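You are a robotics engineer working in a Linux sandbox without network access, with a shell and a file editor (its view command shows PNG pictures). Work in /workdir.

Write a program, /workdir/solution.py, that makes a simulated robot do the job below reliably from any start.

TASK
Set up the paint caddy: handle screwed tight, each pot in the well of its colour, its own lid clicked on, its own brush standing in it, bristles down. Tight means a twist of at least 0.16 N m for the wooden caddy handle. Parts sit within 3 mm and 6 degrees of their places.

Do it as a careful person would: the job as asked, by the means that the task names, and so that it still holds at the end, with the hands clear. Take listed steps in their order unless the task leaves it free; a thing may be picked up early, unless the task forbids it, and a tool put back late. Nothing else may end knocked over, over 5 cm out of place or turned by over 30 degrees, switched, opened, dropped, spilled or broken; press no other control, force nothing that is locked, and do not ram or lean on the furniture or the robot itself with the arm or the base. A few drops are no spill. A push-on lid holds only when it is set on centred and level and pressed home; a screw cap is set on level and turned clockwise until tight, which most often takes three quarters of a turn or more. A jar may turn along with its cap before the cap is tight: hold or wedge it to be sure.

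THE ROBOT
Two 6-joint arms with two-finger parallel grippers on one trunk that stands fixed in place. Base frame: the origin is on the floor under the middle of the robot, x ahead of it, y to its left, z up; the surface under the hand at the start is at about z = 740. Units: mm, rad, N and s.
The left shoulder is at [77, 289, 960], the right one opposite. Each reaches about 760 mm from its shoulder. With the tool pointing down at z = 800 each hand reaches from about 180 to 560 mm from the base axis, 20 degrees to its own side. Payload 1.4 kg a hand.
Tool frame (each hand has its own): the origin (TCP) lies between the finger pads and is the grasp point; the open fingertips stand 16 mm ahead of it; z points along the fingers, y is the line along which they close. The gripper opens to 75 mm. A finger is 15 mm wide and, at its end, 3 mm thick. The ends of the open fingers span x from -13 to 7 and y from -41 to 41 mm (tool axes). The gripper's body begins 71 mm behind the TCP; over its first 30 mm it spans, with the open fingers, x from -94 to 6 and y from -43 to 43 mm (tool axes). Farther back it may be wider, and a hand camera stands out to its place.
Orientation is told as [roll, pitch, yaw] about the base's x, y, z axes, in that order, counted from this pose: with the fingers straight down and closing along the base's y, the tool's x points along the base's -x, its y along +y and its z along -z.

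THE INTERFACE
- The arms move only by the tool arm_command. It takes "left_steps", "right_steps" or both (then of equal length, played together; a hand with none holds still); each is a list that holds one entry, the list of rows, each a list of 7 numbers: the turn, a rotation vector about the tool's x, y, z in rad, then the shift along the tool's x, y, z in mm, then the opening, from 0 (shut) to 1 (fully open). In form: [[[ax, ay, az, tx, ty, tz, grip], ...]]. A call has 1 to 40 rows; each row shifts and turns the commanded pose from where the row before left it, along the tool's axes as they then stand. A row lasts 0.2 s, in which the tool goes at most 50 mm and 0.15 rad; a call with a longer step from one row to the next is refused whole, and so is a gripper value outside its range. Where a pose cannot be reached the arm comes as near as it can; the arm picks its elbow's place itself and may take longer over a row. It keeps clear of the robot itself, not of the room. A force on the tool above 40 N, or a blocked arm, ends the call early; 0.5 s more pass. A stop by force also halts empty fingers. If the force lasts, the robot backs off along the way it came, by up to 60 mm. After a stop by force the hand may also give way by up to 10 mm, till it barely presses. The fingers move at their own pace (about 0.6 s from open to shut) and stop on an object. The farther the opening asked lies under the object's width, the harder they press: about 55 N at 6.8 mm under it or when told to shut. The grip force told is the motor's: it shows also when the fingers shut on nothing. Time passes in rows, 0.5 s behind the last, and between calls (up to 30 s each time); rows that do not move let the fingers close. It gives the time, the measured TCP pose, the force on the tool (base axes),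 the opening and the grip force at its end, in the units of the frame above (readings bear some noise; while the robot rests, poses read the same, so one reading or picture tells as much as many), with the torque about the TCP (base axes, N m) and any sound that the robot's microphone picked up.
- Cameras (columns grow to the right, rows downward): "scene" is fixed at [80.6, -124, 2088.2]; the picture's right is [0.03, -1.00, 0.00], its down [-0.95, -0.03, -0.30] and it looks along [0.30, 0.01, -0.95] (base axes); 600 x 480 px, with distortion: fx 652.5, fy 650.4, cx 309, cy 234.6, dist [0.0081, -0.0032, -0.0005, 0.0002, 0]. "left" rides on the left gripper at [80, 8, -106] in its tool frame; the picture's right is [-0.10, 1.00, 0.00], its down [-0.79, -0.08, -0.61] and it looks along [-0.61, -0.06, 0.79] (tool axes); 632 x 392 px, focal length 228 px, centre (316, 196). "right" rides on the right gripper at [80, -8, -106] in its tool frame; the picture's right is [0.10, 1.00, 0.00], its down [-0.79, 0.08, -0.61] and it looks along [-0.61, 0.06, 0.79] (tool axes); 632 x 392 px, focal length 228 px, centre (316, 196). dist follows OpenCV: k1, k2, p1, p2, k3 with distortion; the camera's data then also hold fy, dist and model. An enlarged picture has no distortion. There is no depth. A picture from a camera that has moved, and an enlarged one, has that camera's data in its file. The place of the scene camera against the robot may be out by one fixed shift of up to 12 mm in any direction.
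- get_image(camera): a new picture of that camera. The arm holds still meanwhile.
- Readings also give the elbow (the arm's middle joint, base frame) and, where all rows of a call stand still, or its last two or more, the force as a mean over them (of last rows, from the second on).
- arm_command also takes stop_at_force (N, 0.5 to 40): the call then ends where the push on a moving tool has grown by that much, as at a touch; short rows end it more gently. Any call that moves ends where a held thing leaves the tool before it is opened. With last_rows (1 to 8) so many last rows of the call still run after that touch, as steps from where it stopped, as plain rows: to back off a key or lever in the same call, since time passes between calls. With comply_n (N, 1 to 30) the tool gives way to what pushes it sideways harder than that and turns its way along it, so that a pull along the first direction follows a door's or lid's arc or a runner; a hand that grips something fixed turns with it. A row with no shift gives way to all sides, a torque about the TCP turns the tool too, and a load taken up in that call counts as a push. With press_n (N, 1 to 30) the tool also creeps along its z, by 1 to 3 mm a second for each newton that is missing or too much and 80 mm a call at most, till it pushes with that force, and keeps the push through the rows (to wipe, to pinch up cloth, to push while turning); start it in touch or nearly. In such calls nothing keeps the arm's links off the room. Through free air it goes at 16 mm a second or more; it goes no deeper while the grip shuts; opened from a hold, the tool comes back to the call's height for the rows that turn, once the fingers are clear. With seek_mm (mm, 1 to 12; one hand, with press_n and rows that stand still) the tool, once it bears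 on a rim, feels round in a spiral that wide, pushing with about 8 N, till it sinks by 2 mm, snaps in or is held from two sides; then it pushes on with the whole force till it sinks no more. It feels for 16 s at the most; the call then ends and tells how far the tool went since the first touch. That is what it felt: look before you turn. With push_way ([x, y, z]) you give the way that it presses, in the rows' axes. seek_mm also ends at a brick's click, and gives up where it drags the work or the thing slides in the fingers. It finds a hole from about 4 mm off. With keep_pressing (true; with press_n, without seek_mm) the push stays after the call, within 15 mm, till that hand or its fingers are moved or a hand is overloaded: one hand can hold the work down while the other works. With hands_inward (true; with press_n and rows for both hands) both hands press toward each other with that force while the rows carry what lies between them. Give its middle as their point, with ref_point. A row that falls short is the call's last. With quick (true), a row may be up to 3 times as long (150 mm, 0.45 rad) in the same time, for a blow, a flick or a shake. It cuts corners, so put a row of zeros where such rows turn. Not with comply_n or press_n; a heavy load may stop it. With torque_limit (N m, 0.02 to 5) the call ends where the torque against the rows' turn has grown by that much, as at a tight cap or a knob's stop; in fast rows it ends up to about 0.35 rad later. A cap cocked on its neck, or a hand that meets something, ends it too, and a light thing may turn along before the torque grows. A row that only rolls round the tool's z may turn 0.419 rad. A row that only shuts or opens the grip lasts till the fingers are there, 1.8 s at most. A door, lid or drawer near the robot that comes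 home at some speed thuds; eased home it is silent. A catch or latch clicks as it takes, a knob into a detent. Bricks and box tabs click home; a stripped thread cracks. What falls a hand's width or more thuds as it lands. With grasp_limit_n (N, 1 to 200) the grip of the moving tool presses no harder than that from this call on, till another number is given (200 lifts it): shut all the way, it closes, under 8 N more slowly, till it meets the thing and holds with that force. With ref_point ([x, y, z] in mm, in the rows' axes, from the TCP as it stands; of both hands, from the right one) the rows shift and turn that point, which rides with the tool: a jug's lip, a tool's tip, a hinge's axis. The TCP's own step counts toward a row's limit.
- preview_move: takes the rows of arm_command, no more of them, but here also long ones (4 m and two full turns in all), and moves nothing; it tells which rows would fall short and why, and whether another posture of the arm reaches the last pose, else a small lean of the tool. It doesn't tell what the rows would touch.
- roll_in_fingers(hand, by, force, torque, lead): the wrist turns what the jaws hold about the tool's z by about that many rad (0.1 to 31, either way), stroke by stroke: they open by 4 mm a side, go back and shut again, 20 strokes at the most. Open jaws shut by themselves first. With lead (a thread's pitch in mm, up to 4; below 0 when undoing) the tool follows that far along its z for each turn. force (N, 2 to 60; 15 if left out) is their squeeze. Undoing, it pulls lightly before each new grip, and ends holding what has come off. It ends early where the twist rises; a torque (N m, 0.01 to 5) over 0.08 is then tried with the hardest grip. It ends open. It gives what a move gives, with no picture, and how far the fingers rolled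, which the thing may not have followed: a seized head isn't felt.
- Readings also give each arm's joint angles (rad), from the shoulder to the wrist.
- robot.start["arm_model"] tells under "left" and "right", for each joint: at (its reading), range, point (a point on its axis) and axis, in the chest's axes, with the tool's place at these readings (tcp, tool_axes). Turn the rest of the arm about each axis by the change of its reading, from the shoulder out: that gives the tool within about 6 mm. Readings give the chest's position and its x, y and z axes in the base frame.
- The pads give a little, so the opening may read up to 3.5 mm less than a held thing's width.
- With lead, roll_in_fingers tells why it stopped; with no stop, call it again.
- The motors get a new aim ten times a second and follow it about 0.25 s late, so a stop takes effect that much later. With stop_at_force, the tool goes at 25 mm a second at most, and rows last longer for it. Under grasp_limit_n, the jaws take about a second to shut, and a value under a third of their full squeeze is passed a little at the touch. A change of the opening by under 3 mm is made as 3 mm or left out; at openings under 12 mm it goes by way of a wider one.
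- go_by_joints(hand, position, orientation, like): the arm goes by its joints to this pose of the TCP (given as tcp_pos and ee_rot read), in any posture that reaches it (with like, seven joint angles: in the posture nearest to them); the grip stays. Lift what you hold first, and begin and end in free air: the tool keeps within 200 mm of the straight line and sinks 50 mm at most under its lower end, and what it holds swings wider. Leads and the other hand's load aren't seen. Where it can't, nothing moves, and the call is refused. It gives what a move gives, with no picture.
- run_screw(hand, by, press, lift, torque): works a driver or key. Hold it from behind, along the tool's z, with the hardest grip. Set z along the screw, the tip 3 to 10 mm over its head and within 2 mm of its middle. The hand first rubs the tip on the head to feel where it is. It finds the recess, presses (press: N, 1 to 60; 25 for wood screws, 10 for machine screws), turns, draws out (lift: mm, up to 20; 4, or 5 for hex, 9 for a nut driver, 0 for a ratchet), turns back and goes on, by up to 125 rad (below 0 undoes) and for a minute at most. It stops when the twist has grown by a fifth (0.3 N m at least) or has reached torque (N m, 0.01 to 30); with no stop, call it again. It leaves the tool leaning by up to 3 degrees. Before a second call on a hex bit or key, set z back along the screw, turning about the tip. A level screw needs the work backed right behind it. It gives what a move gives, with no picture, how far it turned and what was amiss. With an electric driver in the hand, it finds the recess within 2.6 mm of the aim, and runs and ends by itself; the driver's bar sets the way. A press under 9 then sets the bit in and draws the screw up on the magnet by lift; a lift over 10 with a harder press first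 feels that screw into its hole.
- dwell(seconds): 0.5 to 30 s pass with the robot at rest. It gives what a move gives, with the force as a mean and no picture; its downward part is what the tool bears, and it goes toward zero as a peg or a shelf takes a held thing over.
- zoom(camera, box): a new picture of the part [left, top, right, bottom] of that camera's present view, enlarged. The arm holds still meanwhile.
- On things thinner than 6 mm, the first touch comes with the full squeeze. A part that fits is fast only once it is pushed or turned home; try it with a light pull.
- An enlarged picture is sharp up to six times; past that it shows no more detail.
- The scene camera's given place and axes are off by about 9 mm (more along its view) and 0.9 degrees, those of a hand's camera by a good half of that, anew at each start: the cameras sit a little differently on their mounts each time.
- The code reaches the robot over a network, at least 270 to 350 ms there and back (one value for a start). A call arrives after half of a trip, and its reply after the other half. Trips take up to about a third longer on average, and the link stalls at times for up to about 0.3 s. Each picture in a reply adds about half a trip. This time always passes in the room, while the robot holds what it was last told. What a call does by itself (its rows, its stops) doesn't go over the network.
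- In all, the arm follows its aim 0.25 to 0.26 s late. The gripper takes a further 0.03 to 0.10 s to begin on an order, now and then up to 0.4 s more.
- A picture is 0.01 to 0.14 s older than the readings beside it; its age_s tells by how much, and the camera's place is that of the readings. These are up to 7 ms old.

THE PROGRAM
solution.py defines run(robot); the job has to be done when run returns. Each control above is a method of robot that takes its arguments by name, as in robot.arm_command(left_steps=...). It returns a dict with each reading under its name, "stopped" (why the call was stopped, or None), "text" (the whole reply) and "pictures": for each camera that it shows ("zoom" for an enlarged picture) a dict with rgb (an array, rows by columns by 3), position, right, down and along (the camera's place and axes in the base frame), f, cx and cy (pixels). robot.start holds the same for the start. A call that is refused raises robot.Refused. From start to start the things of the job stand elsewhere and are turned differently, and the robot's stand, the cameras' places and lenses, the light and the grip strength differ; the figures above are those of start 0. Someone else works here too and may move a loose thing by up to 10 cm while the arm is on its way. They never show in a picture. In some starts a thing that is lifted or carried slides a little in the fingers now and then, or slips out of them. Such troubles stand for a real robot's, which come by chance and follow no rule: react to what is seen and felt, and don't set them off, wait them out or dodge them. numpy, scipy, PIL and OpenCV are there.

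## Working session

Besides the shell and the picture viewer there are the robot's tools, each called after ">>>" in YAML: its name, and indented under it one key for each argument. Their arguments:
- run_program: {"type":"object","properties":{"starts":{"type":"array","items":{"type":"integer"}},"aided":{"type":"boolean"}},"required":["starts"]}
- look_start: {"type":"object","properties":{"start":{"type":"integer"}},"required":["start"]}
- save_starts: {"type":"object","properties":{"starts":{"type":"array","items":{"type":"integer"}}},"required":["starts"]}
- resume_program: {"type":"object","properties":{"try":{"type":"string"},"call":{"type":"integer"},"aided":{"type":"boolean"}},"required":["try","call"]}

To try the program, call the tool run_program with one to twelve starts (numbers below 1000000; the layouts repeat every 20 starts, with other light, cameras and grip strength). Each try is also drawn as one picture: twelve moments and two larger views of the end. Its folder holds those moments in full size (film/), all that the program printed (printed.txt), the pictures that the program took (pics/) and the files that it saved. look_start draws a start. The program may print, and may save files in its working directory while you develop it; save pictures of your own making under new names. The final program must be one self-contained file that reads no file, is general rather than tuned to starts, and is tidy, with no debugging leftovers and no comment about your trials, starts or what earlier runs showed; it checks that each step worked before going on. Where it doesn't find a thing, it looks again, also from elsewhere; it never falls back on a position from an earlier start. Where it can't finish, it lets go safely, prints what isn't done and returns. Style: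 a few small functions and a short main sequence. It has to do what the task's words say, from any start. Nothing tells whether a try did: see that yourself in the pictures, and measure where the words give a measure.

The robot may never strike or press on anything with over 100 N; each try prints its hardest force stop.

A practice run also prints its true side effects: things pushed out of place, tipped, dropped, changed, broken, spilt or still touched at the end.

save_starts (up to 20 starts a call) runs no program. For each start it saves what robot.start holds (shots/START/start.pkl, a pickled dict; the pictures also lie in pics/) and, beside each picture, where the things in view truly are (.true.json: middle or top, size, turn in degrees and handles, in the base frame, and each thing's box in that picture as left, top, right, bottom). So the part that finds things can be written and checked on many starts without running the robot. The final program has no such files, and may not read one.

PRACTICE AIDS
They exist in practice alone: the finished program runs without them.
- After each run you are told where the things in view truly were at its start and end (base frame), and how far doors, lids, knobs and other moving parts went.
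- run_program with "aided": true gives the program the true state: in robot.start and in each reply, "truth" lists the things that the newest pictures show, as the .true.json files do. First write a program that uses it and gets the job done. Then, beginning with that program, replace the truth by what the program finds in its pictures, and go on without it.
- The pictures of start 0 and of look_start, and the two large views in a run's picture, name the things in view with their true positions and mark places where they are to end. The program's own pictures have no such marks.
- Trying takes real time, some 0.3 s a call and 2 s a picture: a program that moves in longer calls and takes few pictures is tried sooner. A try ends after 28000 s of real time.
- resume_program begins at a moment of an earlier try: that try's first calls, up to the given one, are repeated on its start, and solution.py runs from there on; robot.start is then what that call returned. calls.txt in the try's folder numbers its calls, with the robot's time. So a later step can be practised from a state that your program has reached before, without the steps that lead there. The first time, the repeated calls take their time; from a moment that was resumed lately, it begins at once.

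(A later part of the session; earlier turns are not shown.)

```bash
cd /workdir; cat src/p5_survey.py src/p4_world.py
```

```text
# ---------------------------------------------------------------- finding things

CELL = 4.0
LEVELS = TABLE + np.array([7, 17, 37, 55, 90, 135])
LEAN = {"lid": -0.12}          # a lid on edge leans toward its top


def grid(xs, ys, zs=LEVELS):
    """Points by level, row and column."""
    return np.stack(np.meshgrid(zs, ys, xs, indexing="ij")[::-1], -1, dtype=np.float32)


GRID = grid(np.arange(40, 930, CELL), np.arange(-860, 860, CELL))


def lying(part, middle, yaw, lean=None):
    lean = LEAN.get(part.kind, 0) if lean is None else lean
    R = about(2, yaw) @ about(1, lean - np.pi / 2)
    return pose(R, [*middle[:2], TABLE + part.profile[:, 1].max()]) @ pose(p=-UP * part.length / 2)


def upright(T):
    return T[2, 2] > 0.9


def grounded(thing, T, guess):
    """The pose nearest to T in which the thing rests as it does in the guess."""
    if thing.kind == "block":
        return shifted(levelled(T), UP * (Block.HEIGHT - Caddy.HEIGHT))
    middle = apply(T, UP * thing.length / 2)
    if abs(guess[2, 2]) > 0.9:
        return pose(guess[:3, :3], [*middle[:2], guess[2, 3]])
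    return lying(thing, middle, np.arctan2(-T[1, 2], -T[0, 2]), np.clip(T[2, 2], -0.13, 0.13))


def rests(thing, fallen):
    """The poses in which a thing may rest over the origin of the table."""
    yaws = np.radians(np.arange(0, 360, 12))
    if thing.kind == "block":
        return pose(about(2, yaws / 2), UP * (TABLE + thing.HEIGHT))
    standing = [pose(p=UP * (TABLE + 8 * (thing.kind == "brush")))]
    return standing + [lying(thing, (0, 0), yaw, 0) for yaw in yaws if fallen or thing.kind == "handle"]


def play(thing, T, across):
    """How far a resting thing may be off along and about its own axes."""
    if abs(T[2, 2]) > 0.995:
        return np.array([across, across, 1, 0.01, 0.01, 0.1 * isinstance(thing, Box)])
    level = 1 - abs(T[2, :3])
    return np.r_[1 + across * level, 0.15 - (0.07 if thing.kind == "lid" else 0.12) * level[:2], 0]


def evidence(views, tint, known, points):
    """How much each point of a grid looks like this tint, in the views that show it."""
    total, weight = np.zeros((2, *points.shape[:3]), np.float32)
    for k, level in enumerate(points):
        hulls = [thing.hull() for thing in known if thing.tint == tint or thing.hull()[:, 2].max() > level[0, 0, 2]]
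        for view in views:
            u, squares = view.pixels(level), (level - view.T[:3, 3]) ** 2 @ np.ones(3)
            seen = sample(view.free * ~view.cover(hulls, 1), u) * 400 ** 2 / squares
            total[k] += seen * sample(view.map(tint), u)
            weight[k] += seen
    return total / (weight + 0.2)


def best_views(views, points):
    """The views that show most of these points, and largest."""
    return sorted(views, key=lambda view: -sample(view.free, view.pixels(points)[None]).mean() * view.scale(points[0]))[:5]


def flipped(part, T):
    return T @ pose(about(0, np.pi), UP * (part.length + part.profile[0, 0]))


def right_way_round(part, T, views, others):
    """Whether the dark, hollow end of a pot or lid is where this pose has it. A lid on edge leans away from it."""
    ring, vote = ellipse(0, 0, 1, 1, 24)[0], -3 * T[2, 2] * (part.kind == "lid" and abs(T[2, 2]) < 0.5)
    for view, end in product(views, (-1, 1)):
        points = apply(T, np.vstack([ring * r + UP * part.length * (end > 0) for r in (12, 16, 20)]))
        facing, u = end * T[:3, 2] @ unit(view.T[:3, 3] - points[0]), view.pixels(points)[None]
        if facing > 0.25 and (sample(view.free, u)[0] * unhidden(points, view.T[:3, 3], others)).mean() > 0.8:
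            bright = np.uint8((view.rgb * (view.white.min() / view.white)).max(2))
            body = view.cover([part.hull(T)]) & (view.map(part.tint) > 50) | view.cover([points])
            shade = 255 * np.median(sample(bright, u)) / max(np.percentile(bright[body], 85), 1)
            daylight = (0.2 if part.kind == "pot" else 0.08) * end * T[2, 2]
            vote -= HOLLOW[part.kind] * facing * end * (shade - 0.54 - daylight)
    print('  round', part.name, round(vote, 2))  # DEV
    return vote >= 0


def resting_fits(thing, views, known, fallen):
    """Fits of a thing at the places on the table where it best fills the evidence of its tint."""
    volume, half = evidence(views, thing.tint, known, GRID) ** 2, 28
    near = grid(*[np.arange(-half, half + 1) * CELL] * 2)
    scores = []
    for T in rests(thing, fallen):
        depth = thing.painted(apply(inv(T), near))
        inside, around = depth < -1, (depth > 4) & (depth < 22)
        stencil = np.float32(inside / inside.sum() - around / around.sum())
        scores.append(sum(cv2.matchTemplate(*pair, cv2.TM_CCORR) for pair in zip(volume, stencil)))
    scores, fits = np.array(scores), []
    for _ in range(5):
        k, j, i = np.unravel_index(np.argmax(scores), scores.shape)
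        if scores[k, j, i] < 0.12 or any(fit.good(100, 0.85) for fit in fits):
            break
        T = shifted(rests(thing, fallen)[k], GRID[0, j + half, i + half] * [1, 1, 0])
        for guess in [T] if upright(T) else [T, flipped(thing, T)]:
            fits.append(Fit(thing, best_views(views, thing.hull(T)), guess, play(thing, guess, 8), 10, known))
            fits[-1].pose = grounded(thing, fits[-1].pose, guess)
            fits[-1].score = scores[k, j, i]  # DEV
        scores[:, max(j - 6, 0):j + 7, max(i - 6, 0):i + 7] = 0
    if not any(f.good(30, 0.8) for f in fits): print('locate', thing.name, [(round(float(f.score), 2), f.count, round(float(f.share), 2)) for f in fits])  # DEV
    return fits


def perched_fits(part, views, known):
    """Fits of a part that may lie on something or lean against it, from the shape of its evidence."""
    points = grid(np.arange(150, 850, 5.0), np.arange(-600, 650, 5.0), TABLE + np.arange(3, 160, 6))
    blobs, _ = label(evidence(views, part.tint, known, points) > 0.55)
    sizes, fits = np.bincount(blobs.ravel())[1:], []
    for blob in [points[blobs == k + 1] for k in np.argsort(-sizes)[:4] if sizes[k] > 15]:
        a, b, c = np.linalg.eigh(np.cov(blob.T))[1].T
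        for axis in unit(np.array([UP, a, b, c, a + b, a - b, b + c, b - c, a + c, a - c] if part.kind in HOLLOW else [c, -c])):
            if any(fit.good(100, 0.9) for fit in fits):
                break
            R = about(2, np.arctan2(axis[1], axis[0])) @ about(1, np.arccos(axis[2]))
            T = pose(R, blob.mean(0) - axis * (part.length + part.profile[0, 0]) / 2)
            near = best_views(views, part.hull(T))
            T = Fit(part, near, T, [15, 15, 15, 0.3, 0.3, 0], 14, known).pose
            fits.append(Fit(part, near, T, [4, 4, 4, 0.1, 0.1, 0], 6, known))
            fits[-1].weight *= 0.8
        print('perched', part.name, len(blob), blob.mean(0), [(f.count, round(float(f.share), 2)) for f in fits[-6:]])  # DEV
    return fits


def park(world, arm):
    if norm(arm.tool[:3, 3] - parking(arm)[:3, 3]) > 20:
        travel(world, arm, parking(arm))


def sweep(world):
    """Views of the whole table, from other places each time."""
    views, rng = [], np.random.default_rng(world.sweeps)
    for arm in sorted(world.arms, key=lambda arm: arm is not world.active):
        park(world, arm)
    for arm in world.arms:
        arm.opening = 75.0
        for T in fan(arm):
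            other = pose(about(2, rng.uniform(-0.3, 0.3)) @ T[:3, :3], T[:3, 3] + [0, rng.uniform(-40, 40), 0])
            travel(world, arm, other if world.sweeps and arm.room(other) > 0.05 else T)
            views.append(look(arm))
        park(world, arm)
    world.sweeps += 1
    return views


def locate_caddy(world, views):
    """Find the caddy at its last place, or else by searching the views."""
    caddy, last = world.caddy, levelled(world.caddy.pose)
    for view in [None, *sorted(views, key=lambda view: abs(view.T[1, 3] - last[1, 3]))]:
        world.set_caddy(levelled(spot_caddy(world, view, True).pose) if view else last)
        fit = Fit(caddy, views, caddy.pose, play(caddy, caddy.pose, 8), 10, world.seated)
        if fit.good(150, 0.62):
            return world.set_caddy(fit.pose)
    world.set_caddy(last)
    raise Trouble("the caddy is not to be seen")


def fit_in_place(world, part, views, others):
    """The fit of a part at its place in the caddy, where a brush may lean."""
    seat, loose = world.caddy.place(part), 3 if part.kind == "brush" else 1
    spread = [2 * loose, 2 * loose, 4, 0.04 * loose, 0.04 * loose, 0]
    return Fit(part, best_views(views, part.hull(seat)), seat, spread, 2 + 4 * loose, others)


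def find(world, thing, views, known, thorough):
    """Give a thing the pose that fits best, also a fallen or perched one if thorough. Tells if that is sure."""
    fits = resting_fits(thing, views, known, thorough)
    if thing is not world.block and not any(fit.good(30, 0.8) for fit in fits):
        fits += [fit for fit in [fit_in_place(world, thing, views, known)] if fit.good(40, 0.7)]
        fits += perched_fits(thing, views, known) if thorough else []
    fit = max((fit for fit in fits if fit.good(30, 0.6)), key=lambda fit: fit.weight * fit.share, default=None)
    thing.pose = fit and fit.pose
    if fit and thing.kind in HOLLOW and not right_way_round(thing, fit.pose, views, known):
        thing.pose = flipped(thing, fit.pose)
    if fit: print('  found', thing.name, apply(thing.pose, UP * getattr(thing, 'length', 0) / 2), round(thing.pose[2, 2], 2), tru(thing), fit.count, round(fit.share, 2), 'thorough' * thorough)  # DEV
    return fit and fit.good(30, 0.8)


def survey(world):
    """Look over the table and find everything."""
    world.surveyed = False
    views = sweep(world)
    pickle.dump([dump(v) for v in views], open('views%03d.pkl' % SPY[0].n, 'wb')); keep(world)  # DEV
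    locate_caddy(world, views)
    for part in list(world.seated):
        fit = fit_in_place(world, part, views, [world.caddy, *world.seated])
        lean = np.degrees(norm(difference(part.pose, fit.pose)[3:5]))
        print('  seated', part.name, fit.count, round(fit.share, 2), difference(part.pose, fit.pose)[:3], round(lean, 1), tru(part))  # DEV
        if fit.visible > 40 and (fit.share < 0.4 or part.kind == "brush" and lean > 4):
            world.seated.remove(part)
    unsure = [thing for thing in (world.block, *world.brushes, *world.pots, *world.lids, world.handle)
              if thing not in world.seated]
    for thing in unsure:
        thing.pose = None
    for thorough in (False, False, True, True):
        unsure = [thing for thing in unsure if not find(world, thing, views, world.things(thing), thorough)]
    world.spots += [thing.hull().mean(0)[:2] for thing in world.things()]
    world.spots += list(apply(world.caddy.pose, list(product((-150, -50, 50, 150), (-40, 40), [0])))[:, :2])
    world.surveyed = True


# ---------------------------------------------------------------- keeping clear

# Along a finger: z, the x of its far edge, its thickness.
FINGER = [(16.5, -7, 3), (0, -20, 7), (-20, -38, 14), (-35, -55, 21), (-52, -93, 30), (-68, -94, 30)]


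def hand_hulls(opening):
    """The hand as convex sets of points in the tool frame."""
    finger = np.array([[x, opening / 2 + y, z] for z, far, thick in FINGER for x in (7.5, far) for y in (0, thick)])
    body = np.array([[x, y, z] for x in (-94, 8) for y in (-45, 45) for z in (-66, -170)])
    return [finger[k:k + 8] * [1, sign, 1] for k in range(0, 20, 4) for sign in (1, -1)] + [body]


def hand_balls(side, opening):
    """The hand as balls (x, y, z, radius) in the tool frame."""
    balls = []
    for z in np.arange(16.5, -69, -8.5):
        far, thick = (np.interp(-z, [-row[0] for row in FINGER], [row[k] for row in FINGER]) for k in (1, 2))
        balls += [[x, sign * (opening / 2 + y), z, 1] for x in np.linspace(7, far, int((7 - far) / 18) + 2)
                  for y in (0, thick) for sign in (1, -1)]
    balls += [[x, y, -80, 14] for x in np.linspace(-84, -2, 6) for y in np.linspace(-35, 35, 5)]
    balls += [[-44, 0, z, 34] for z in (-110, -140, -170)] + [[x, 0, -117, 10] for x in range(0, 80, 15)]
    return np.array(balls + [[89, 9 * SIDES[side], -118, 25]])


def arm_balls(arm, q):
    """Middles and radii of balls that cover the wrist and the forearm."""
    _, points, axes = frames(arm.side, q)
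    elbow, joint, wrist = (points[..., k, :] for k in (2, 3, 4))
    out = axes[..., 4, :] * SIDES[arm.side]
    return np.stack([wrist + out * 40, wrist + out * 80, joint, (2 * joint + elbow) / 3], -2), [42, 42, 50, 45]


class World:
    """What is known of the table."""

    def __init__(self, arms):
        self.arms = arms
        self.caddy, self.block = Caddy(), Block()
        self.handle = Part("handle", "brown")
        self.pots, self.lids, self.brushes = ([Part(kind, c) for c in COLOURS] for kind in ("pot", "lid", "brush"))
        self.parts = [self.handle, *self.pots, *self.lids, *self.brushes]
        self.spots = []            # where things have stood: table is under them, the leaflet behind them
        self.seated = []           # the parts that are in their places
        self.dead_ends = []        # the tool poses at which a step failed
        self.bold = False          # whether cramped poses will do
        self.surveyed, self.sweeps = False, 0
        self.active = arms[0]      # the arm that moved last

    def set_caddy(self, T):
        self.caddy.pose = T
        for part in self.seated:
            part.pose = self.caddy.place(part)

    @contextmanager
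    def supposing(self, poses):
        """Put things elsewhere, or away, for a while."""
        real = {thing: thing.pose for thing in poses}
        for thing in poses:
            thing.pose = poses[thing]
        yield
        for thing in poses:
            thing.pose = real[thing]

    def todo(self):
        return [part for part in self.parts if part not in self.seated]

    def things(self, but=None):
        return [thing for thing in (self.caddy, self.block, *self.parts) if thing.pose is not None and thing is not but]

    def clearance(self, points, radii, skip=()):
        """The least gap that each set of balls leaves to the things around."""
        gaps = [box_distance(np.eye(4), [-200, -450, 0], [170, 450, 895], points)]
        if self.surveyed:
            ys, spots = np.arange(-900, 900, 20), np.array(self.spots)
            back = (spots[:, 0] + 50 - np.maximum(abs(ys[:, None] - spots[:, 1]) - 40, 0)).max(1)
            back = np.interp(points[..., 1], ys, np.maximum(back, 590))
            gaps.append(back + 0.36 * (points[..., 2] - TABLE) - points[..., 0])
        else:
            gaps.append(points[..., 2] - 895)
        low, high = points.reshape(-1, 3).min(0), points.reshape(-1, 3).max(0)
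        for thing in self.things():
            if thing not in skip:
                middle = thing.pose[:3, 3]
                if norm(middle - np.clip(middle, low, high)) < (240 if thing is self.caddy else 170):
                    gaps.append(thing.distance(points))
        return (np.min(gaps, 0) - radii).min(-1)

    def gap(self, arm, T, opening, skip=()):
        """The least gap around the arm at each of these tool poses; that to the table counts fourfold."""
        balls = hand_balls(arm.side, opening)
        middles, radii = arm_balls(arm, arm.joints(T))
        points, radii = np.concatenate([apply(T, balls[:, :3]), middles], -2), np.r_[balls[:, 3], radii]
        return np.minimum(4 * ((points[..., 2] - radii).min(-1) - TABLE), self.clearance(points, radii, skip))
```

```bash
cd /workdir; cat src/p1_base.py src/p3_things.py
```

```text
"""Set up the paint caddy: handle, pots, lids, brushes.

Each arm first calibrates itself on the caddy. Parts are found by fitting their outlines in the
hand cameras' pictures, moved with planned tilted grasps, and checked after every step.
Units: mm, rad, N. Poses are 4 x 4 matrices in the base frame.
"""
from collections import namedtuple
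from contextlib import contextmanager, suppress
from itertools import islice, product

import cv2
import numpy as np
from numpy.linalg import inv, norm
from scipy.ndimage import label, uniform_filter1d
from scipy.spatial.transform import Rotation

TABLE = 740.0
UP = np.array([0.0, 0.0, 1.0])
SIDES = {"left": 1, "right": -1}
COLOURS = ("red", "yellow", "green", "blue")


class Trouble(Exception):
    """A step did not work out."""


# ---------------------------------------------------------------- geometry

def rot(vector):
    return Rotation.from_rotvec(np.array(vector, float)).as_matrix()


def rotvec(matrix):
    return Rotation.from_matrix(matrix).as_rotvec()


def about(axis, angle):
    """Rotation matrices about x (0), y (1) or z (2) for an array of angles."""
    i, j = (axis + 1) % 3, (axis + 2) % 3
    R = np.zeros(np.shape(angle) + (3, 3))
    R[..., axis, axis] = 1
    R[..., i, i] = R[..., j, j] = np.cos(angle)
    R[..., j, i] = np.sin(angle)
    R[..., i, j] = -np.sin(angle)
    return R


def pose(R=np.eye(3), p=(0, 0, 0)):
    T = np.zeros(np.broadcast_shapes(np.shape(R)[:-2], np.shape(p)[:-1]) + (4, 4))
    T[..., :3, :3], T[..., :3, 3], T[..., 3, 3] = R, p, 1
    return T


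def apply(T, points):
    return np.asarray(points, float) @ np.swapaxes(T[..., :3, :3], -1, -2) + (
        T[..., :3, 3] if np.ndim(points) == 1 else T[..., None, :3, 3])


def shifted(T, offset):
    return pose(T[..., :3, :3], T[..., :3, 3] + offset)


def nudged(T, x):
    """The pose moved by a shift and a rotation vector along its own axes."""
    return T @ pose(rot(x[3:]), x[:3])


def difference(A, B):
    """The inverse of nudged: what takes pose A to pose B."""
    D = inv(A) @ B
    return np.concatenate([D[..., :3, 3], rotvec(D[..., :3, :3])], -1)


def unit(v):
    return v / np.maximum(norm(v, axis=-1, keepdims=True), 1e-9)


def tool_pose(position, yaw=0.0, tilt=0.0):
    """Fingers closing level, pointing down but for a tilt toward the direction yaw."""
    return pose(about(2, yaw) @ about(1, np.pi - np.asarray(tilt)), position)


def between(A, B, step=20.0, turn=0.1):
    """Poses along the straight way from A to B, without A."""
    x = difference(A, B)
    n = int(max(norm(x[:3]) / step, norm(x[3:]) / turn)) + 1
    return np.array([nudged(A, x * k / n) for k in range(1, n + 1)])


def jacobian(f, x, steps):
    value = f(x)
    return value, np.column_stack([(f(x + d) - value) / d.sum() for d in np.diag(steps)])


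# ---------------------------------------------------------------- the arms

LOW = np.array([-2.5, -1.45, 0.5, -1.48, 0.15, -2.0])
HIGH = np.array([2.9, 2.0, 2.95, 1.48, 3.0, 2.0])
WRIST = np.array([-44.0, 0.0, -166.3])                         # in the tool frame

FRICTION = np.array([6, 0, 10, 9.5, 9.5, 10.3]) / 1000         # a joint trails its aim by this,
LOADED = np.array([0, 5.3, 1.6, 6, 14, 0]) / 1e5               # and by this per mm of the hand's lever
DROOP = np.array([0, -0.5, -1.5, 2, -8, 0]) / 1e5
STIFFNESS = np.array([80, 80, 80, 10, 10, 10]) * 1000.0        # N mm per rad
WRIST_TORQUE = 1200.0                                          # N mm that a push may ask of it
BACKLASH = np.radians([0.15, 0.08, 0.03, 0.05, 0.12, 0.05])
SAG = np.radians([0, 1.2, 0.6, 4.5, 5.5, 0]) / 1000            # per mm of the hand's lever


def frames(side, q):
    """Tool pose, and a point and the axis of each joint, for joint angles q."""
    s = SIDES[side]
    q = np.moveaxis(np.asarray(q, float), -1, 0)
    links = [about(2, -s * q[0])]
    for axis, angle in ((1, q[1]), (1, q[2]), (1, q[3]), (0, -s * q[4]), (1, q[5])):
        links.append(links[-1] @ about(axis, angle))
    points = [np.broadcast_to([60.0, 300.0 * s, 960.0], q.shape[1:] + (3,))]
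    for R, length in zip(links, ([20, 0, 0], [0, 0, 264], [-60, 0, 245], [0, 0, 74], [0, 0, 0])):
        points.append(points[-1] + R @ np.array(length, float))
    axes = [R[..., k] * sign for R, k, sign in zip(links, (2, 1, 1, 1, 0, 1), (-s, 1, 1, 1, -s, 1))]
    R = links[-1] @ about(0, s * np.pi / 2)
    return pose(R, points[-1] - R @ WRIST), np.stack(points, -2), np.stack(axes, -2)


def levers(side, q):
    """The lever by which the hand's weight turns each joint."""
    T, points, axes = frames(side, q)
    return (np.cross(apply(T, [-35, 0, -100])[..., None, :] - points, -UP) * axes).sum(-1)


def forward(side, q):
    return frames(side, q)[0]


def inverse(side, T):
    """Joint angles for tool poses; the elbow comes out straight where they are too far."""
    s = SIDES[side]
    x, y, height = np.moveaxis(apply(T, WRIST) - [60, 300 * s, 960], -1, 0)
    swing = np.arctan2(y, x)
    R = about(2, -swing) @ T[..., :3, :3]
    pitch = np.arctan2(R[..., 0, 2], R[..., 2, 2]) % (2 * np.pi)
    yaw = np.arccos(np.clip(-s * R[..., 1, 2], -1, 1))
    rest = about(0, s * yaw) @ about(1, -pitch) @ R
    out, up = np.hypot(x, y) - 20 - 74 * np.sin(pitch), height - 74 * np.cos(pitch)
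    fore = np.hypot(60, 245)
    bend = np.arccos(np.clip((out ** 2 + up ** 2 - 264 ** 2 - fore ** 2) / (528 * fore), -1, 1))
    lift = np.arctan2(out, up) - np.arctan2(fore * np.sin(bend), 264 + fore * np.cos(bend))
    elbow = bend + np.arctan2(60, 245)
    roll = np.arctan2(-rest[..., 2, 0], rest[..., 0, 0])
    return np.stack([-s * swing, lift, elbow, pitch - lift - elbow, yaw, roll], -1)


class Arm:
    """One arm, moved by true poses: offsets, sag, backlash and friction are allowed for."""

    def __init__(self, robot, side):
        self.robot, self.side = robot, side
        self.shoulder = np.array([60.0, 300.0 * SIDES[side], 960.0])
        self.errors = np.zeros(18)        # joint offsets, camera seat, sag, base shift and lean
        self.slack = np.zeros(6)
        self.drift = 0                    # rows played since the commanded pose was last known for sure
        self.load = None                  # the part in the fingers
        self.held = self.gripped = None   # its pose in the tool frame: as last seen, and as it was gripped
        self.q = np.delete(robot.start[side + "_joint angles"], 2)
        self.note(robot.start)
        self.rest()
        self.opening = 75.0
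        self.heard = ""
        self.mount = inv(forward(side, self.q)) @ camera_pose(robot.start["pictures"][side])

    def reading(self, reply):
        R = Rotation.from_euler("xyz", reply[self.side + "_ee_rot"]).as_matrix() @ about(1, np.pi)
        return inverse(self.side, pose(R, reply[self.side + "_tcp_pos"]))

    def note(self, reply, passed=()):
        for q in [*passed, self.reading(reply)]:
            self.slack = np.clip(self.slack - (q - self.q), -BACKLASH, BACKLASH)
            self.q = q
        self.force = np.array(reply.get(self.side + "_mean force", reply[self.side + "_contact_force"]))
        self.twist = reply[self.side + "_ft_torque"][2]
        self.width = reply[self.side + "_width"]
        if self.load:
            self.load.pose = self.tool @ self.held

    def bending(self, q, errors):
        """True joint angles less their readings, backlash aside."""
        return errors[:6] + SAG * (1 + errors[12]) * levers(self.side, q)

    def base(self, errors):
        return nudged(pose(p=self.shoulder), [*errors[13:], 0]) @ pose(p=-self.shoulder)

    def at(self, q, errors=None):
        """The tool's true pose at these joint readings."""
        errors = self.errors if errors is None else errors
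        return self.base(errors) @ forward(self.side, q + self.bending(q, errors))

    @property
    def tool(self):
        return self.at(self.q + self.slack)

    @property
    def eye(self):
        """The camera's true pose in the tool frame."""
        return nudged(self.mount, self.errors[6:12])

    def joints(self, T):
        q = inverse(self.side, inv(self.base(self.errors)) @ T)
        return q - self.bending(q, self.errors)

    def room(self, T):
        """How far the nearest joint is from its limit at these poses; below 0 is out of reach."""
        q = self.joints(T)
        return np.minimum(q - LOW, HIGH - q).min(-1)

    def send(self, aims, **options):
        """Play joint aims as rows of round numbers, each making up for the rounding of the last."""
        rows = []
        for goal in forward(self.side, np.array(aims)):
            for T in between(self.commanded, goal, 47, 0.143):
                x = difference(self.commanded, T)
                x = np.r_[x[:3].round(1), x[3:].round(3)]
                self.commanded = nudged(self.commanded, x)
                rows.append([*x[3:].tolist(), *x[:3].tolist(), self.opening / 75])
        for first in range(0, len(rows), 40):
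            reply = self.robot.arm_command(**{self.side + "_steps": [rows[first:first + 40]]}, **options)
            self.heard += " ".join(line for line in reply["text"].splitlines() if line.startswith("heard"))
            self.drift += 1000 if "out of reach" in reply["text"] else len(rows[first:first + 40])
            lost = self.load and ("left the tool" in reply["text"] or reply[self.side + "_width"] < self.width - 6)
            if lost or reply["stopped"]:
                self.load = None if lost else self.load
                self.note(reply)
                self.rest()
                self.drift = 1000
                raise Trouble("a part slipped from the fingers" if lost else reply["stopped"])
        self.aim = np.array(aims[-1])
        return reply

    def rest(self):
        self.aim, self.way, self.push = self.q.copy(), np.zeros(6), 0.0
        self.commanded = forward(self.side, self.q)

    def anchor(self):
        """Make the commanded pose known again where a stop or many rows left it in doubt. Needs free air."""
        if self.drift < 120:
            return
        T = forward(self.side, self.q)
        angles = Rotation.from_matrix(T[:3, :3] @ about(1, np.pi)).as_euler("xyz")
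        with suppress(self.robot.Refused):
            reply = self.robot.go_by_joints(hand=self.side, position=T[:3, 3].tolist(), orientation=angles.tolist(),
                                            like=np.insert(self.q, 2, 0).tolist())
            self.rest()
            self.note(reply)
            self.drift = 0

    def yielding(self, q, pushes):
        """How far the joints give under downward pushes, which lean a little where the wrist is too weak."""
        T, points, axes = frames(self.side, q)
        reach = T[:, None, :3, 3] - points
        out, drop = reach[:, 3] * [1, 1, 0], np.maximum(-reach[:, 3, 2], 50)
        aside = np.clip((pushes * norm(out, axis=1) - WRIST_TORQUE) / drop, 0, 0.3 * pushes)
        forces = unit(out) * aside[:, None] - UP * pushes[:, None]
        return (np.cross(axes, reach) * forces[:, None]).sum(-1) / STIFFNESS

    def follow(self, path, push=0.0):
        """Move through joint angles, leading each joint by its friction and by a downward push."""
        slack, last, aims, passed = self.slack, self.q + self.slack, [], []
        for q in np.clip(path, LOW, HIGH):
            moving = abs(q - last) > 0.0015
            self.way = np.where(moving, np.sign(q - last), self.way)
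            slack = np.where(moving, -self.way * BACKLASH, slack)
            last = np.where(moving, q, last)
            passed.append(last - slack)
            lever = levers(self.side, q)
            aims.append(passed[-1] + self.way * (FRICTION + LOADED * abs(lever)) + DROOP * lever)
        pushes = np.interp(np.arange(1, len(aims) + 1), [0, min(len(aims), 8)], [self.push, push])
        aims, self.push = list(aims + self.yielding(np.array(passed), pushes)), push
        self.note(self.send(aims + aims[-1:] * 2), passed[:-1])

    def line(self, T, step=20.0):
        self.follow(self.joints(between(self.tool, T, step)))

    def swing(self, T):
        """Go to a pose with all joints turning evenly."""
        start, end = self.q + self.slack, self.joints(T)
        share = np.linspace(0, 1, int(abs(end - start).max() / 0.09) + 4)[1:, None]
        self.follow(start + (end - start) * (share + share ** 2 * (3 - 2 * share)) / 2)

    def settle(self, T, within=1.0):
        for _ in range(3):
            self.line(T, 3)
            if norm(self.tool[:2, 3] - T[:2, 3]) < within:
                break

    def press(self, T, push):
        """Stay over T at the present height, pushing down."""
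        self.follow(self.joints(np.array([shifted(T, UP * (self.tool[2, 3] - T[2, 3]))] * 4)), push)

    def grip(self, opening, **options):
        self.opening = float(np.clip(opening, 0, 75))
        self.note(self.send([self.aim] * 2, **options))


def camera_pose(picture):
    axes = np.column_stack([picture[k] for k in ("right", "down", "along")])
    return pose(Rotation.from_matrix(axes).as_matrix(), picture["position"])


# ---------------------------------------------------------------- the things

PROFILES = {"pot": [(0, 23.2), (1, 24), (62, 24)],                      # height, radius of what is painted
            "lid": [(0, 27.3), (0.6, 27.8), (19.6, 27.8), (22, 25.7)],
            "brush": [(41.5, 5.8), (92, 5.8), (108, 7.3), (136, 7.3), (148.5, 5)],
            "handle": [(0, 15), (18, 15), (27, 10), (73, 10), (80.5, 17), (96, 18), (100, 17.7), (109, 13)]}
HOLLOW = {"pot": 1, "lid": -1}                                          # the open end, along z


def box_distance(T, low, high, points):
    p = apply(inv(T), points)
    return np.maximum(low - p, p - high).max(-1)


class Part:
    """A pot, lid, brush or handle. Its frame lies in its foot, z along it."""

    def __init__(self, kind, tint):
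        self.kind, self.tint, self.name = kind, tint, f"{tint} {kind}"
        self.profile = np.array(PROFILES[kind], float)
        self.length = self.profile[-1, 0]
        self.pose = self.home = None      # where it is, and where it was last taken from
        self.stops = []                   # where it has been set down on its way

    def radius(self, z):
        return np.interp(z, *self.profile.T)

    def depth(self, p, foot=0):
        """Distance from the surface for points in its own frame, below 0 inside."""
        return np.maximum(np.hypot(p[..., 0], p[..., 1]) - self.radius(p[..., 2]),
                          np.maximum(foot - p[..., 2], p[..., 2] - self.length))

    def painted(self, p):
        return self.depth(p, self.profile[0, 0])

    def distance(self, points):
        return self.depth(apply(inv(self.pose), points))

    def hull(self, T=None):
        ring = ellipse(0, 0, 1, 1, 12)[0]
        rings = [ring * self.radius(z) + UP * z for z in np.unique([0, *self.profile[:, 0]])]
        return apply(self.pose if T is None else T, np.vstack(rings))

    def outline(self, eye):
        """Points of the silhouette seen from eye, with their tangents and outward normals."""
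        sides = np.diff(self.profile, axis=0)
        faces = np.vstack([[-1, 0], unit(sides)[:, ::-1] * [-1, 1], [1, 0]])      # normals: up, out
        ring, rows = ellipse(0, 0, 1, 1, 64)[0], []
        for (z, r), below, above in zip(self.profile, faces, faces[1:]):
            points, normals = ring * r + UP * z, [ring * out + UP * up for up, out in (below, above)]
            edge = np.prod([((eye - points) * n).sum(1) for n in normals], 0) < 0
            rows += list(zip(points[edge], np.cross(ring, UP)[edge], unit(sum(normals))[edge]))[::1 if r > 9 else 2]
        for (z, r), side, (up, out) in zip(self.profile, sides, faces[1:]):
            cos = (out * r - up * (eye[2] - z)) / (out * np.hypot(*eye[:2]))
            for turn in [np.arccos(cos), -np.arccos(cos)] if abs(cos) < 1 else []:
                way = about(2, np.arctan2(eye[1], eye[0]) + turn)[:, 0]
                along = way * side[1] + UP * side[0]
                rows += [(way * r + UP * z + along * share, unit(along), way * out + UP * up)
                         for share in np.arange(1.5, norm(side) - 1, 2.5) / norm(side)]
        points, tangents, normals = (np.array(column) for column in zip(*rows))
        sights = (points + normals)[:, None] + unit(eye - points)[:, None] * np.arange(-120, 120, 3.0)[:, None]
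        keep = self.painted(sights).min(1) > 0
        tints = np.full(len(points), "glossy " + self.tint if self.tint in COLOURS else self.tint)
        outline = [column[keep] for column in (tints, points, tangents, normals)]
        return self.with_glare(outline, eye) if self.kind in HOLLOW else outline

    def with_glare(self, outline, eye):
        """Seen at a low angle, the closed end shines: its rim then is an edge all round, of no sure tint."""
        end, ring = -HOLLOW[self.kind], ellipse(0, 0, 1, 1, 64)[0]
        z, r = self.profile[-1 if end > 0 else 0]
        if not 0 < end * unit(eye - UP * z)[2] < 0.45:
            return outline
        rim = np.full(len(ring), "any"), ring * r + UP * z, np.cross(ring, UP), unit(ring + UP * end)
        return [np.concatenate([old[outline[1][:, 2] != z], new]) for old, new in zip(outline, rim)]


class Box:
    """A wooden box. Its frame lies in the middle of its top, x along it."""
    pose = None

    def depth(self, p):
        return np.maximum((abs(p[..., :2]) - self.HALF).max(-1), abs(p[..., 2] + self.HEIGHT / 2) - self.HEIGHT / 2)

    painted = depth

    def distance(self, points):
        return self.depth(apply(inv(self.pose), points))

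    def hull(self, T=None):
        corners = np.array(list(product((-1, 1), (-1, 1), (-1, 0)))) * [*self.HALF, self.HEIGHT]
        return apply(self.pose if T is None else T, corners)


class Block(Box):
    """The block that the brushes come in."""
    HALF, HEIGHT = np.array([95.0, 28.0]), 48.0
    kind, tint, name = "block", "brown", "brush block"

    def outline(self, eye):
        half, middle, axes, rows = np.r_[self.HALF, self.HEIGHT / 2], -UP * self.HEIGHT / 2, np.eye(3), []
        for k, signs in product(range(3), product((-1, 1), repeat=2)):
            faces = np.delete(axes, k, 0) * np.array(signs)[:, None]
            edge = middle + faces.sum(0) * half
            if np.prod(faces @ (eye - edge)) < 0:
                rows += [(edge + axes[k] * t, axes[k], unit(faces.sum(0))) for t in np.arange(5 - half[k], half[k] - 4, 4)]
        return (np.array([self.tint] * len(rows)), *(np.array(column) for column in zip(*rows)))


def ellipse(x, y, a, b, n):
    t = np.linspace(0, 2 * np.pi, n, endpoint=False)
    return np.c_[x + a * np.cos(t), y + b * np.sin(t), 0 * t], unit(np.c_[b * np.cos(t), a * np.sin(t), 0 * t])


class Caddy(Box):
    HALF, HEIGHT, ROW = np.array([175.6, 45.7]), 32.0, 6.05
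    WELLS = dict(zip(COLOURS, (-137.0, -62.0, 62.0, 137.0)))
    SEATS = {"handle": 0.0, "pot": -24.0, "lid": 28.0, "brush": -21.0}
    kind, tint, name = "caddy", "pale", "caddy"

    def place(self, part):
        """Where this part belongs."""
        return self.pose @ pose(p=[self.WELLS.get(part.tint, 0), self.ROW, self.SEATS[part.kind]])

    def bears(self, part):
        """Whether a part is known to reach over its top."""
        return part.pose is not None and (abs(part.hull(inv(self.pose) @ part.pose)[:, :2]) < self.HALF).all(1).any()

    def outline(self, eye):
        parts = []
        for colour, x in self.WELLS.items():
            points, normals = ellipse(x, self.ROW, 26.45, 26.45, 32)
            parts += [("pale", points, -normals), (colour, *ellipse(x, -33.35, 19.65, 8.95, 20))]
        for sign in (1, -1):
            for axis, n in ((0, 10), (1, 40)):
                points, normals = np.zeros((2, n, 3))
                points[:, axis], normals[:, axis] = sign * self.HALF[axis], sign
                points[:, 1 - axis] = np.linspace(-1, 1, n) * (self.HALF[1 - axis] - 9)
                parts.append(("pale", points, normals))
        tints = np.concatenate([[tint] * len(points) for tint, points, _ in parts])
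        points, normals = (np.vstack([part[k] for part in parts]) for k in (1, 2))
        return tints, points, np.cross(normals, UP), normals

    def search(self, view, middle, span, yaws, scales=(1,)):
        """The pose near middle at which the caddy's top best matches the view, seen from above."""
        cell, half = 4.0, 48
        xs, ys = (middle[k] + np.arange(-span[k] - cell * half, span[k] + cell * half + 1, cell) for k in (0, 1))
        u = view.pixels(np.stack(np.meshgrid(xs, ys, [TABLE + self.HEIGHT]), -1)[:, :, 0])
        code = {"pale": (1, 0, 0), "red": (0, 1, 0), "green": (0, -1, 0), "yellow": (0, 0, 1), "blue": (0, 0, -1)}
        plan = sum(sample(view.map(tint) & view.free, u)[..., None] * np.float32(c) for tint, c in code.items())
        plan = cv2.GaussianBlur(plan, (0, 0), 1)
        grid = np.stack(np.meshgrid(*[np.arange(-half, half + 1) * cell] * 2), -1)
        best = (-np.inf, None)
        for yaw in yaws:
            for scale in scales:
                local = grid @ about(2, yaw)[:2, :2] / scale
                stencil = np.zeros(grid.shape[:2] + (3,), np.float32)
                stencil[(abs(local) < self.HALF + 12).all(-1), 0] = -1
                stencil[(abs(local) < self.HALF).all(-1), 0] = 1
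                for colour, x in self.WELLS.items():
                    stencil[norm(local - [x, self.ROW], axis=-1) < 26, 0] = -1
                    stencil[norm((local - [x, -33]) / [20, 9], axis=-1) < 1] = 5 * np.array(code[colour])
                _, score, _, (i, j) = cv2.minMaxLoc(cv2.matchTemplate(plan, stencil, cv2.TM_CCORR) / scale ** 2)
                if score > best[0]:
                    best = score, pose(about(2, yaw), [xs[i + half], ys[j + half], TABLE + self.HEIGHT])
        return best[1]


def levelled(T):
    """The pose nearest to T in which the caddy stands on the table."""
    return pose(about(2, np.arctan2(T[1, 0], T[0, 0])), [T[0, 3], T[1, 3], TABLE + Caddy.HEIGHT])
```

```bash
cd /workdir; ls runs | tail -12; ls runs/047_start141 | head -30; ls runs/047_start141/*.pkl runs/047_start146/*.pkl | xargs -n1 basename | tr '\n' ' '; cat dev/res.py; cat dev/aid.py; cat dev/br.py
```

```text
044_start135
044_start136
045_start130
046_start130
047_start140
047_start141
047_start142
047_start144
047_start145
047_start146
047_start147
047_start148
calls.txt
d004_find.jpg
d006_cal.jpg
d008_cal.jpg
d010_cal.jpg
d012_cal.jpg
d014_cal.jpg
d016_cal.jpg
d018_cal.jpg
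d020_cal.jpg
d022_cal.jpg
d024_cal.jpg
d026_cal.jpg
d029_cal.jpg
d031_cal.jpg
d033_cal.jpg
d035_cal.jpg
d037_cal.jpg
d039_cal.jpg
d041_cal.jpg
d043_cal.jpg
d045_cal.jpg
d047_cal.jpg
d049_cal.jpg
d051_find.jpg
d053_cal.jpg
d055_cal.jpg
d057_cal.jpg
d059_cal.jpg
d061_cal.jpg
views1170.pkl views122.pkl views1246.pkl views1302.pkl views1351.pkl views1407.pkl views1456.pkl views1512.pkl views171.pkl views557.pkl views844.pkl views944.pkl w1111.pkl w1122.pkl w1170.pkl w1189.pkl w1198.pkl w122.pkl w124.pkl w1246.pkl w1254.pkl w1302.pkl w1304.pkl w1351.pkl w1359.pkl w1407.pkl w1409.pkl w1456.pkl w1464.pkl w1512.pkl w1520.pkl w171.pkl w190.pkl w427.pkl w451.pkl w475.pkl w499.pkl w509.pkl w557.pkl w580.pkl w608.pkl w636.pkl w670.pkl w697.pkl w722.pkl w747.pkl w772.pkl w844.pkl w864.pkl w898.pkl w944.pkl views100.pkl views792.pkl views865.pkl views937.pkl w100.pkl w119.pkl w352.pkl w372.pkl w396.pkl w417.pkl w441.pkl w462.pkl w486.pkl w510.pkl w531.pkl w559.pkl w588.pkl w616.pkl w644.pkl w669.pkl w694.pkl w719.pkl w792.pkl w865.pkl w937.pkl 

def run(robot):
    robot = resumed(robot)
    world = World(make_arms(robot))
    restore(world, STATE)
    for arm in world.arms:
        arm.drift = 1000
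    experiment(world)

def true_name(p):
    if p.kind in ('caddy','block'): return {'caddy':'paint caddy','block':'brush block'}[p.kind]
    return {'handle':'wooden caddy handle','pot':p.tint+' paint pot','lid':p.tint+' funnel lid','brush':p.tint+' chubby brush'}[p.kind]
def from_truth(world,tr,only=None):
    t=tr['paint caddy'];world.caddy.pose=pose(about(2,np.radians(t['yaw'])),[*t['centre'][:2],772])
    if only: return
    t=tr['brush block'];world.block.pose=pose(about(2,np.radians(t['yaw'])),[*t['centre'][:2],788])
    for p in world.parts:
        t=tr[true_name(p)]
        R=about(2,np.radians(t['yaw']))@about(1,-np.radians(t['tilt'])) if t['tilt']>45 else np.eye(3)
        p.pose=pose(R,t['centre'])@pose(p=[0,0,-p.length/2])
    world.spots=[p.pose[:3,3] for p in world.parts]+list(apply(world.caddy.pose,[[x,y,0] for x in(-150,-50,50,150) for y in(-40,40)]))+[apply(world.handle.pose,[0,0,100])]
    world.surveyed=True


import pickle, time
np.set_printoptions(precision=1,suppress=True,linewidth=200)
class Spy:
    def __init__(s,robot):
        SPY.append(s)
        s.r=robot;s.start=robot.start;s.Refused=robot.Refused;s.f=open('replies.txt','w');s.n=0;s.tr={t['name']:t for t in robot.start.get('truth',[])};s.last=robot.start
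    def __getattr__(s,k):
        def call(**kw):
            r=getattr(s.r,k)(**kw);s.n+=1;s.last=r
            s.f.write('#%d %s %s\n%s\n'%(s.n,k,{a:(len(b[0]) if 'steps' in a else b) for a,b in kw.items()},r['text']));s.f.flush()
            for t in r.get('truth') or []: s.tr[t['name']]=t
            if r['stopped']: print('   STOPPED',r['stopped'])
            for l in r['text'].split('\n'):
                if l.startswith('heard') or 'reach' in l or 'short' in l: print('   !',l[:200])
            return r
        return call
SPY=[];SHOTS=[0]
_print=print
def print(*a):
    with open('log.txt','a') as f: _print('#%d'%(SPY[0].n if SPY else 0),*a,file=f)
if 'truth' in globals(): print=_print
def shot(view,tag,fits=(),things=()):
    im=cv2.resize(np.clip(view.rgb/view.white*215,0,255).astype(np.uint8),None,fx=1.5,fy=1.5,interpolation=cv2.INTER_CUBIC)[:,:,::-1].copy()
    cv2.drawContours(im,cv2.findContours(np.uint8(cv2.resize(view.free,im.shape[1::-1])<128),1,2)[0],-1,(255,0,0),1)
    P=lambda u:tuple(np.int32((u+.5)*1.5*8-4))
    for thing,T in things:
        _,p,_,_=thing.outline(apply(inv(T),view.T[:3,3]))
        for u in view.pixels(apply(T,p)): cv2.circle(im,P(u),10,(255,0,255),-1,cv2.LINE_AA,3)
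    for f in fits:
        for v,p,u,a,w in f.seen:
            if v is view:
                for x in u: cv2.circle(im,P(x),7,(255,255,0),-1,cv2.LINE_AA,3)
    cv2.putText(im,tag,(5,22),0,.7,(0,255,255),2)
    if 'truth' in globals(): return im
    cv2.imwrite('d%03d_%s.jpg'%(SPY[0].n,tag.split(':')[0].replace(' ','_')),im)
def tru(p):
    t=SPY[0].tr.get(true_name(p))
    return t and (t['centre'],t['yaw'],t['tilt'])
VIEWS=[]
def dump(v): return dict(rgb=v.rgb,T=v.T,f=v.f,c=v.centre,white=v.white,tool=v.tool,free=v.free>0)
def ypr(T): return round(np.degrees(np.arctan2(T[1,0],T[0,0])),1)
def keep(world):
    pickle.dump(dict(poses={t.name:t.pose for t in [world.caddy,world.block,*world.parts]},spots=world.spots,seated=[p.name for p in world.seated],
        arms=[{k:getattr(a,k) for k in ('errors','mount','q','slack','held','width','opening','white','doubt','commanded','aim','way','drift','push')}|dict(load=a.load and a.load.name) for a in world.arms],surveyed=world.surveyed),open('w%03d.pkl'%SPY[0].n,'wb'))
def restore(world,d):
    if isinstance(d,str): d=pickle.load(open(d,'rb'))
    by={t.name:t for t in [world.caddy,world.block,*world.parts]}
    for k,T in d['poses'].items(): by[k].pose=T
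    world.spots=d['spots'];world.seated=[by[k] for k in d['seated']];world.surveyed=d['surveyed']
    for a,e in zip(world.arms,d['arms']):
        for k,v in e.items():
            if k=='load': a.load=v and by[v]
            elif k!='q' or 'truth' in globals(): setattr(a,k,v)

def resumed(robot):
    spy=Spy(robot);st=dict(robot.start);st['pictures']={s:spy.get_image(camera=s)['pictures'][s] for s in SIDES};spy.start=st;return spy
class Assembly:
    def __init__(s,world): s.w=world
    def outline(s,eye):
        c=s.w.caddy;S=np.array([0,c.ROW,0.]);t,p,a,n=s.w.handle.outline(eye-S)
        return [np.concatenate(x) for x in zip(c.outline(eye),(t,p+S,a,n))]
def tv(arm,T):
    ahead=unit((arm.tool[:3,3]-(arm.tool@arm.eye)[:3,3])*[1,1,0]);z=T[:3,2]
    return '(%.1f,%.1f)'%(np.degrees(z@ahead),np.degrees(z@np.cross(UP,ahead)))
def diag(tag,world,arm,part,views,asm=True):
    if part.kind!='brush': return
    f=Fit(part,views[-1:],part.pose,[4,4,3,.1,.1,0],5,world.things());sd=np.degrees(np.sqrt(np.diag(f.covariance)[3:5]))
    o=['DIAG',tag,part.tint,arm.side,'est',tv(arm,part.pose),'free',tv(arm,f.pose),'sd%.1f'%sd.max()]
    if asm:
        for th,ot in ((world.caddy,world.things()),(Assembly(world),[t for t in world.things(world.caddy)])):
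            g=Fit(th,views,levelled(world.caddy.pose),[4,4,4,.05,.05,.03],6,ot);o+=[tv(arm,g.pose),'sd%.1f'%np.degrees(np.sqrt(np.diag(g.covariance)[3:5])).max()]
    ahead=unit((arm.tool[:3,3]-(arm.tool@arm.eye)[:3,3])*[1,1,0])
    print(*o,'dir %.0f'%np.degrees(np.arctan2(ahead[1],ahead[0])),'true',(tru(part) or [0,0,-1])[2])
import sys,re,glob,numpy as np
from collections import Counter
C=Counter();rows=[]
for g in sys.argv[1:]:
  for f in sorted(glob.glob('/workdir/runs/'+g+'/log.txt')):
    L=open(f).read().split('\n');o=[]
    for c in ('red','yellow','green','blue'):
        ck=[l for l in L if 'CHECK %s brush'%c in l];se=[l for l in L if 'seated %s brush'%c in l];po=[l for l in L if 'seated %s lid'%c in l]
        if not ck or not se: continue
        t=lambda l:eval(l[l.index('(['):])
        a,b,p=t(ck[-1]),t(se[-1]),t(po[-1])
        m=re.search(r'brush (\d+) ([\d.]+) \[(.*?)\] \[(.*?)\]',ck[-1])
        o.append('%s %d/%d d%.1f s%.0f'%(c[0],a[2],b[2],np.hypot(*(np.array(b[0])-p[0])[:2]),np.hypot(*map(float,m[4].split()))))
        C[b[2]]+=1
    if o: print(f.split('/')[-2],' | '.join(o))
print(sorted(C.items()))
```

```bash
cd /workdir; grep -n "=====.*brush" runs/047_start141/log.txt; python3 dev/br.py '04*' | tail -40
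```

```text
316:#697 ===== red brush right tilt 45.0 stop None 
335:#722 ===== yellow brush right tilt 30.0 stop None 
352:#747 ===== green brush right tilt 15.0 stop None 
369:#772 ===== blue brush right tilt 15.0 stop None 
403:#844 ===== green brush right tilt 75.0 stop [237.5  52.5 747.3] 
412:#864 ===== red brush left tilt 15.0 stop None 
041_start90 r 0/0 d0.0 s1 | y 0/0 d0.0 s1 | g 4/4 d2.2 s2 | b 0/0 d1.0 s0
042_start122 r 0/0 d0.0 s1 | y 4/4 d2.2 s1 | g 1/1 d1.0 s0 | b 3/3 d2.0 s2
042_start123 r 0/0 d0.0 s0 | y 4/4 d2.2 s1 | g 1/1 d1.0 s0 | b 4/4 d2.2 s2
042_start124 r 1/0 d1.0 s2 | y 4/4 d1.4 s1 | g 0/0 d0.0 s0 | b 1/1 d0.0 s0
042_start125 r 4/4 d2.8 s3 | y 4/4 d2.2 s2 | g 0/0 d1.4 s1 | b 1/1 d1.0 s1
042_start127 r 0/0 d1.4 s1 | y 4/4 d1.4 s2 | g 0/0 d0.0 s0 | b 2/2 d0.0 s1
042_start128 r 5/5 d2.2 s2 | y 3/3 d2.2 s1 | g 0/0 d0.0 s0 | b 1/1 d1.0 s0
042_start131 r 0/0 d1.0 s1 | y 4/4 d2.2 s2 | g 1/1 d1.4 s1 | b 2/2 d0.0 s1
042_start132 r 0/0 d1.0 s0 | y 4/4 d2.2 s1 | g 4/4 d3.2 s2 | b 1/1 d1.4 s1
043_start129 r 0/0 d1.0 s1 | y 0/0 d1.0 s1 | g 1/1 d1.0 s1 | b 0/0 d1.0 s2
043_start133 r 0/0 d1.0 s1 | y 1/1 d1.0 s1 | g 0/0 d0.0 s1 | b 5/5 d2.2 s2
043_start134 r 0/0 d1.4 s0 | y 1/1 d1.4 s2 | g 0/0 d1.0 s0 | b 1/1 d1.0 s0
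043_start135 r 0/0 d1.0 s1 | y 1/1 d1.0 s1 | g 0/0 d1.0 s1 | b 1/1 d1.0 s1
043_start136 r 1/1 d1.4 s0 | y 0/0 d1.4 s1 | g 0/0 d1.0 s1 | b 0/0 d0.0 s1
044_start123 r 0/0 d0.0 s1 | y 0/0 d1.4 s1 | g 0/0 d1.0 s1 | b 3/3 d1.4 s2
044_start129 r 0/0 d1.4 s0 | y 0/0 d1.0 s1 | g 0/0 d1.0 s1 | b 0/0 d1.4 s1
044_start130 r 1/1 d1.0 s0 | y 0/0 d1.0 s1 | g 1/1 d1.0 s1 | b 0/0 d0.0 s1
044_start133 r 0/0 d1.0 s1 | y 0/0 d1.0 s1 | g 0/0 d1.0 s1 | b 0/0 d0.0 s1
044_start135 r 0/0 d1.0 s2 | y 1/1 d1.0 s2 | g 0/0 d0.0 s1 | b 1/1 d1.0 s0
044_start136 r 4/4 d1.4 s3 | y 1/1 d1.0 s1 | g 0/0 d1.4 s0 | b 0/0 d1.0 s0
047_start140 r 1/1 d1.0 s1 | y 1/0 d0.0 s1 | g 0/0 d1.0 s0 | b 0/0 d1.0 s0
047_start141 r 89/89 d475.9 s0 | y 0/0 d1.0 s1 | g 4/4 d20.2 s3 | b 0/0 d1.0 s0
047_start142 r 0/0 d1.0 s1 | y 0/0 d1.0 s2 | g 0/0 d0.0 s0 | b 0/0 d0.0 s0
047_start144 r 0/0 d1.0 s1 | y 0/0 d0.0 s1 | g 0/0 d1.4 s0 | b 0/0 d2.0 s0
047_start145 r 1/1 d1.0 s1 | y 0/0 d1.0 s1 | g 0/0 d1.4 s1 | b 1/1 d0.0 s1
047_start146 r 3/3 d2.2 s1 | y 3/1 d1.0 s0 | g 1/1 d1.0 s0 | b 1/1 d1.0 s1
047_start147 r 0/0 d1.4 s1 | y 1/1 d1.0 s1 | g 1/1 d1.0 s1 | b 0/0 d1.0 s0
047_start148 r 0/0 d1.0 s1 | y 4/4 d2.0 s1 | g 0/0 d1.0 s0 | b 0/0 d1.4 s0
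[(0, 62), (1, 27), (2, 2), (3, 4), (4, 14), (5, 2), (89, 1)]
```

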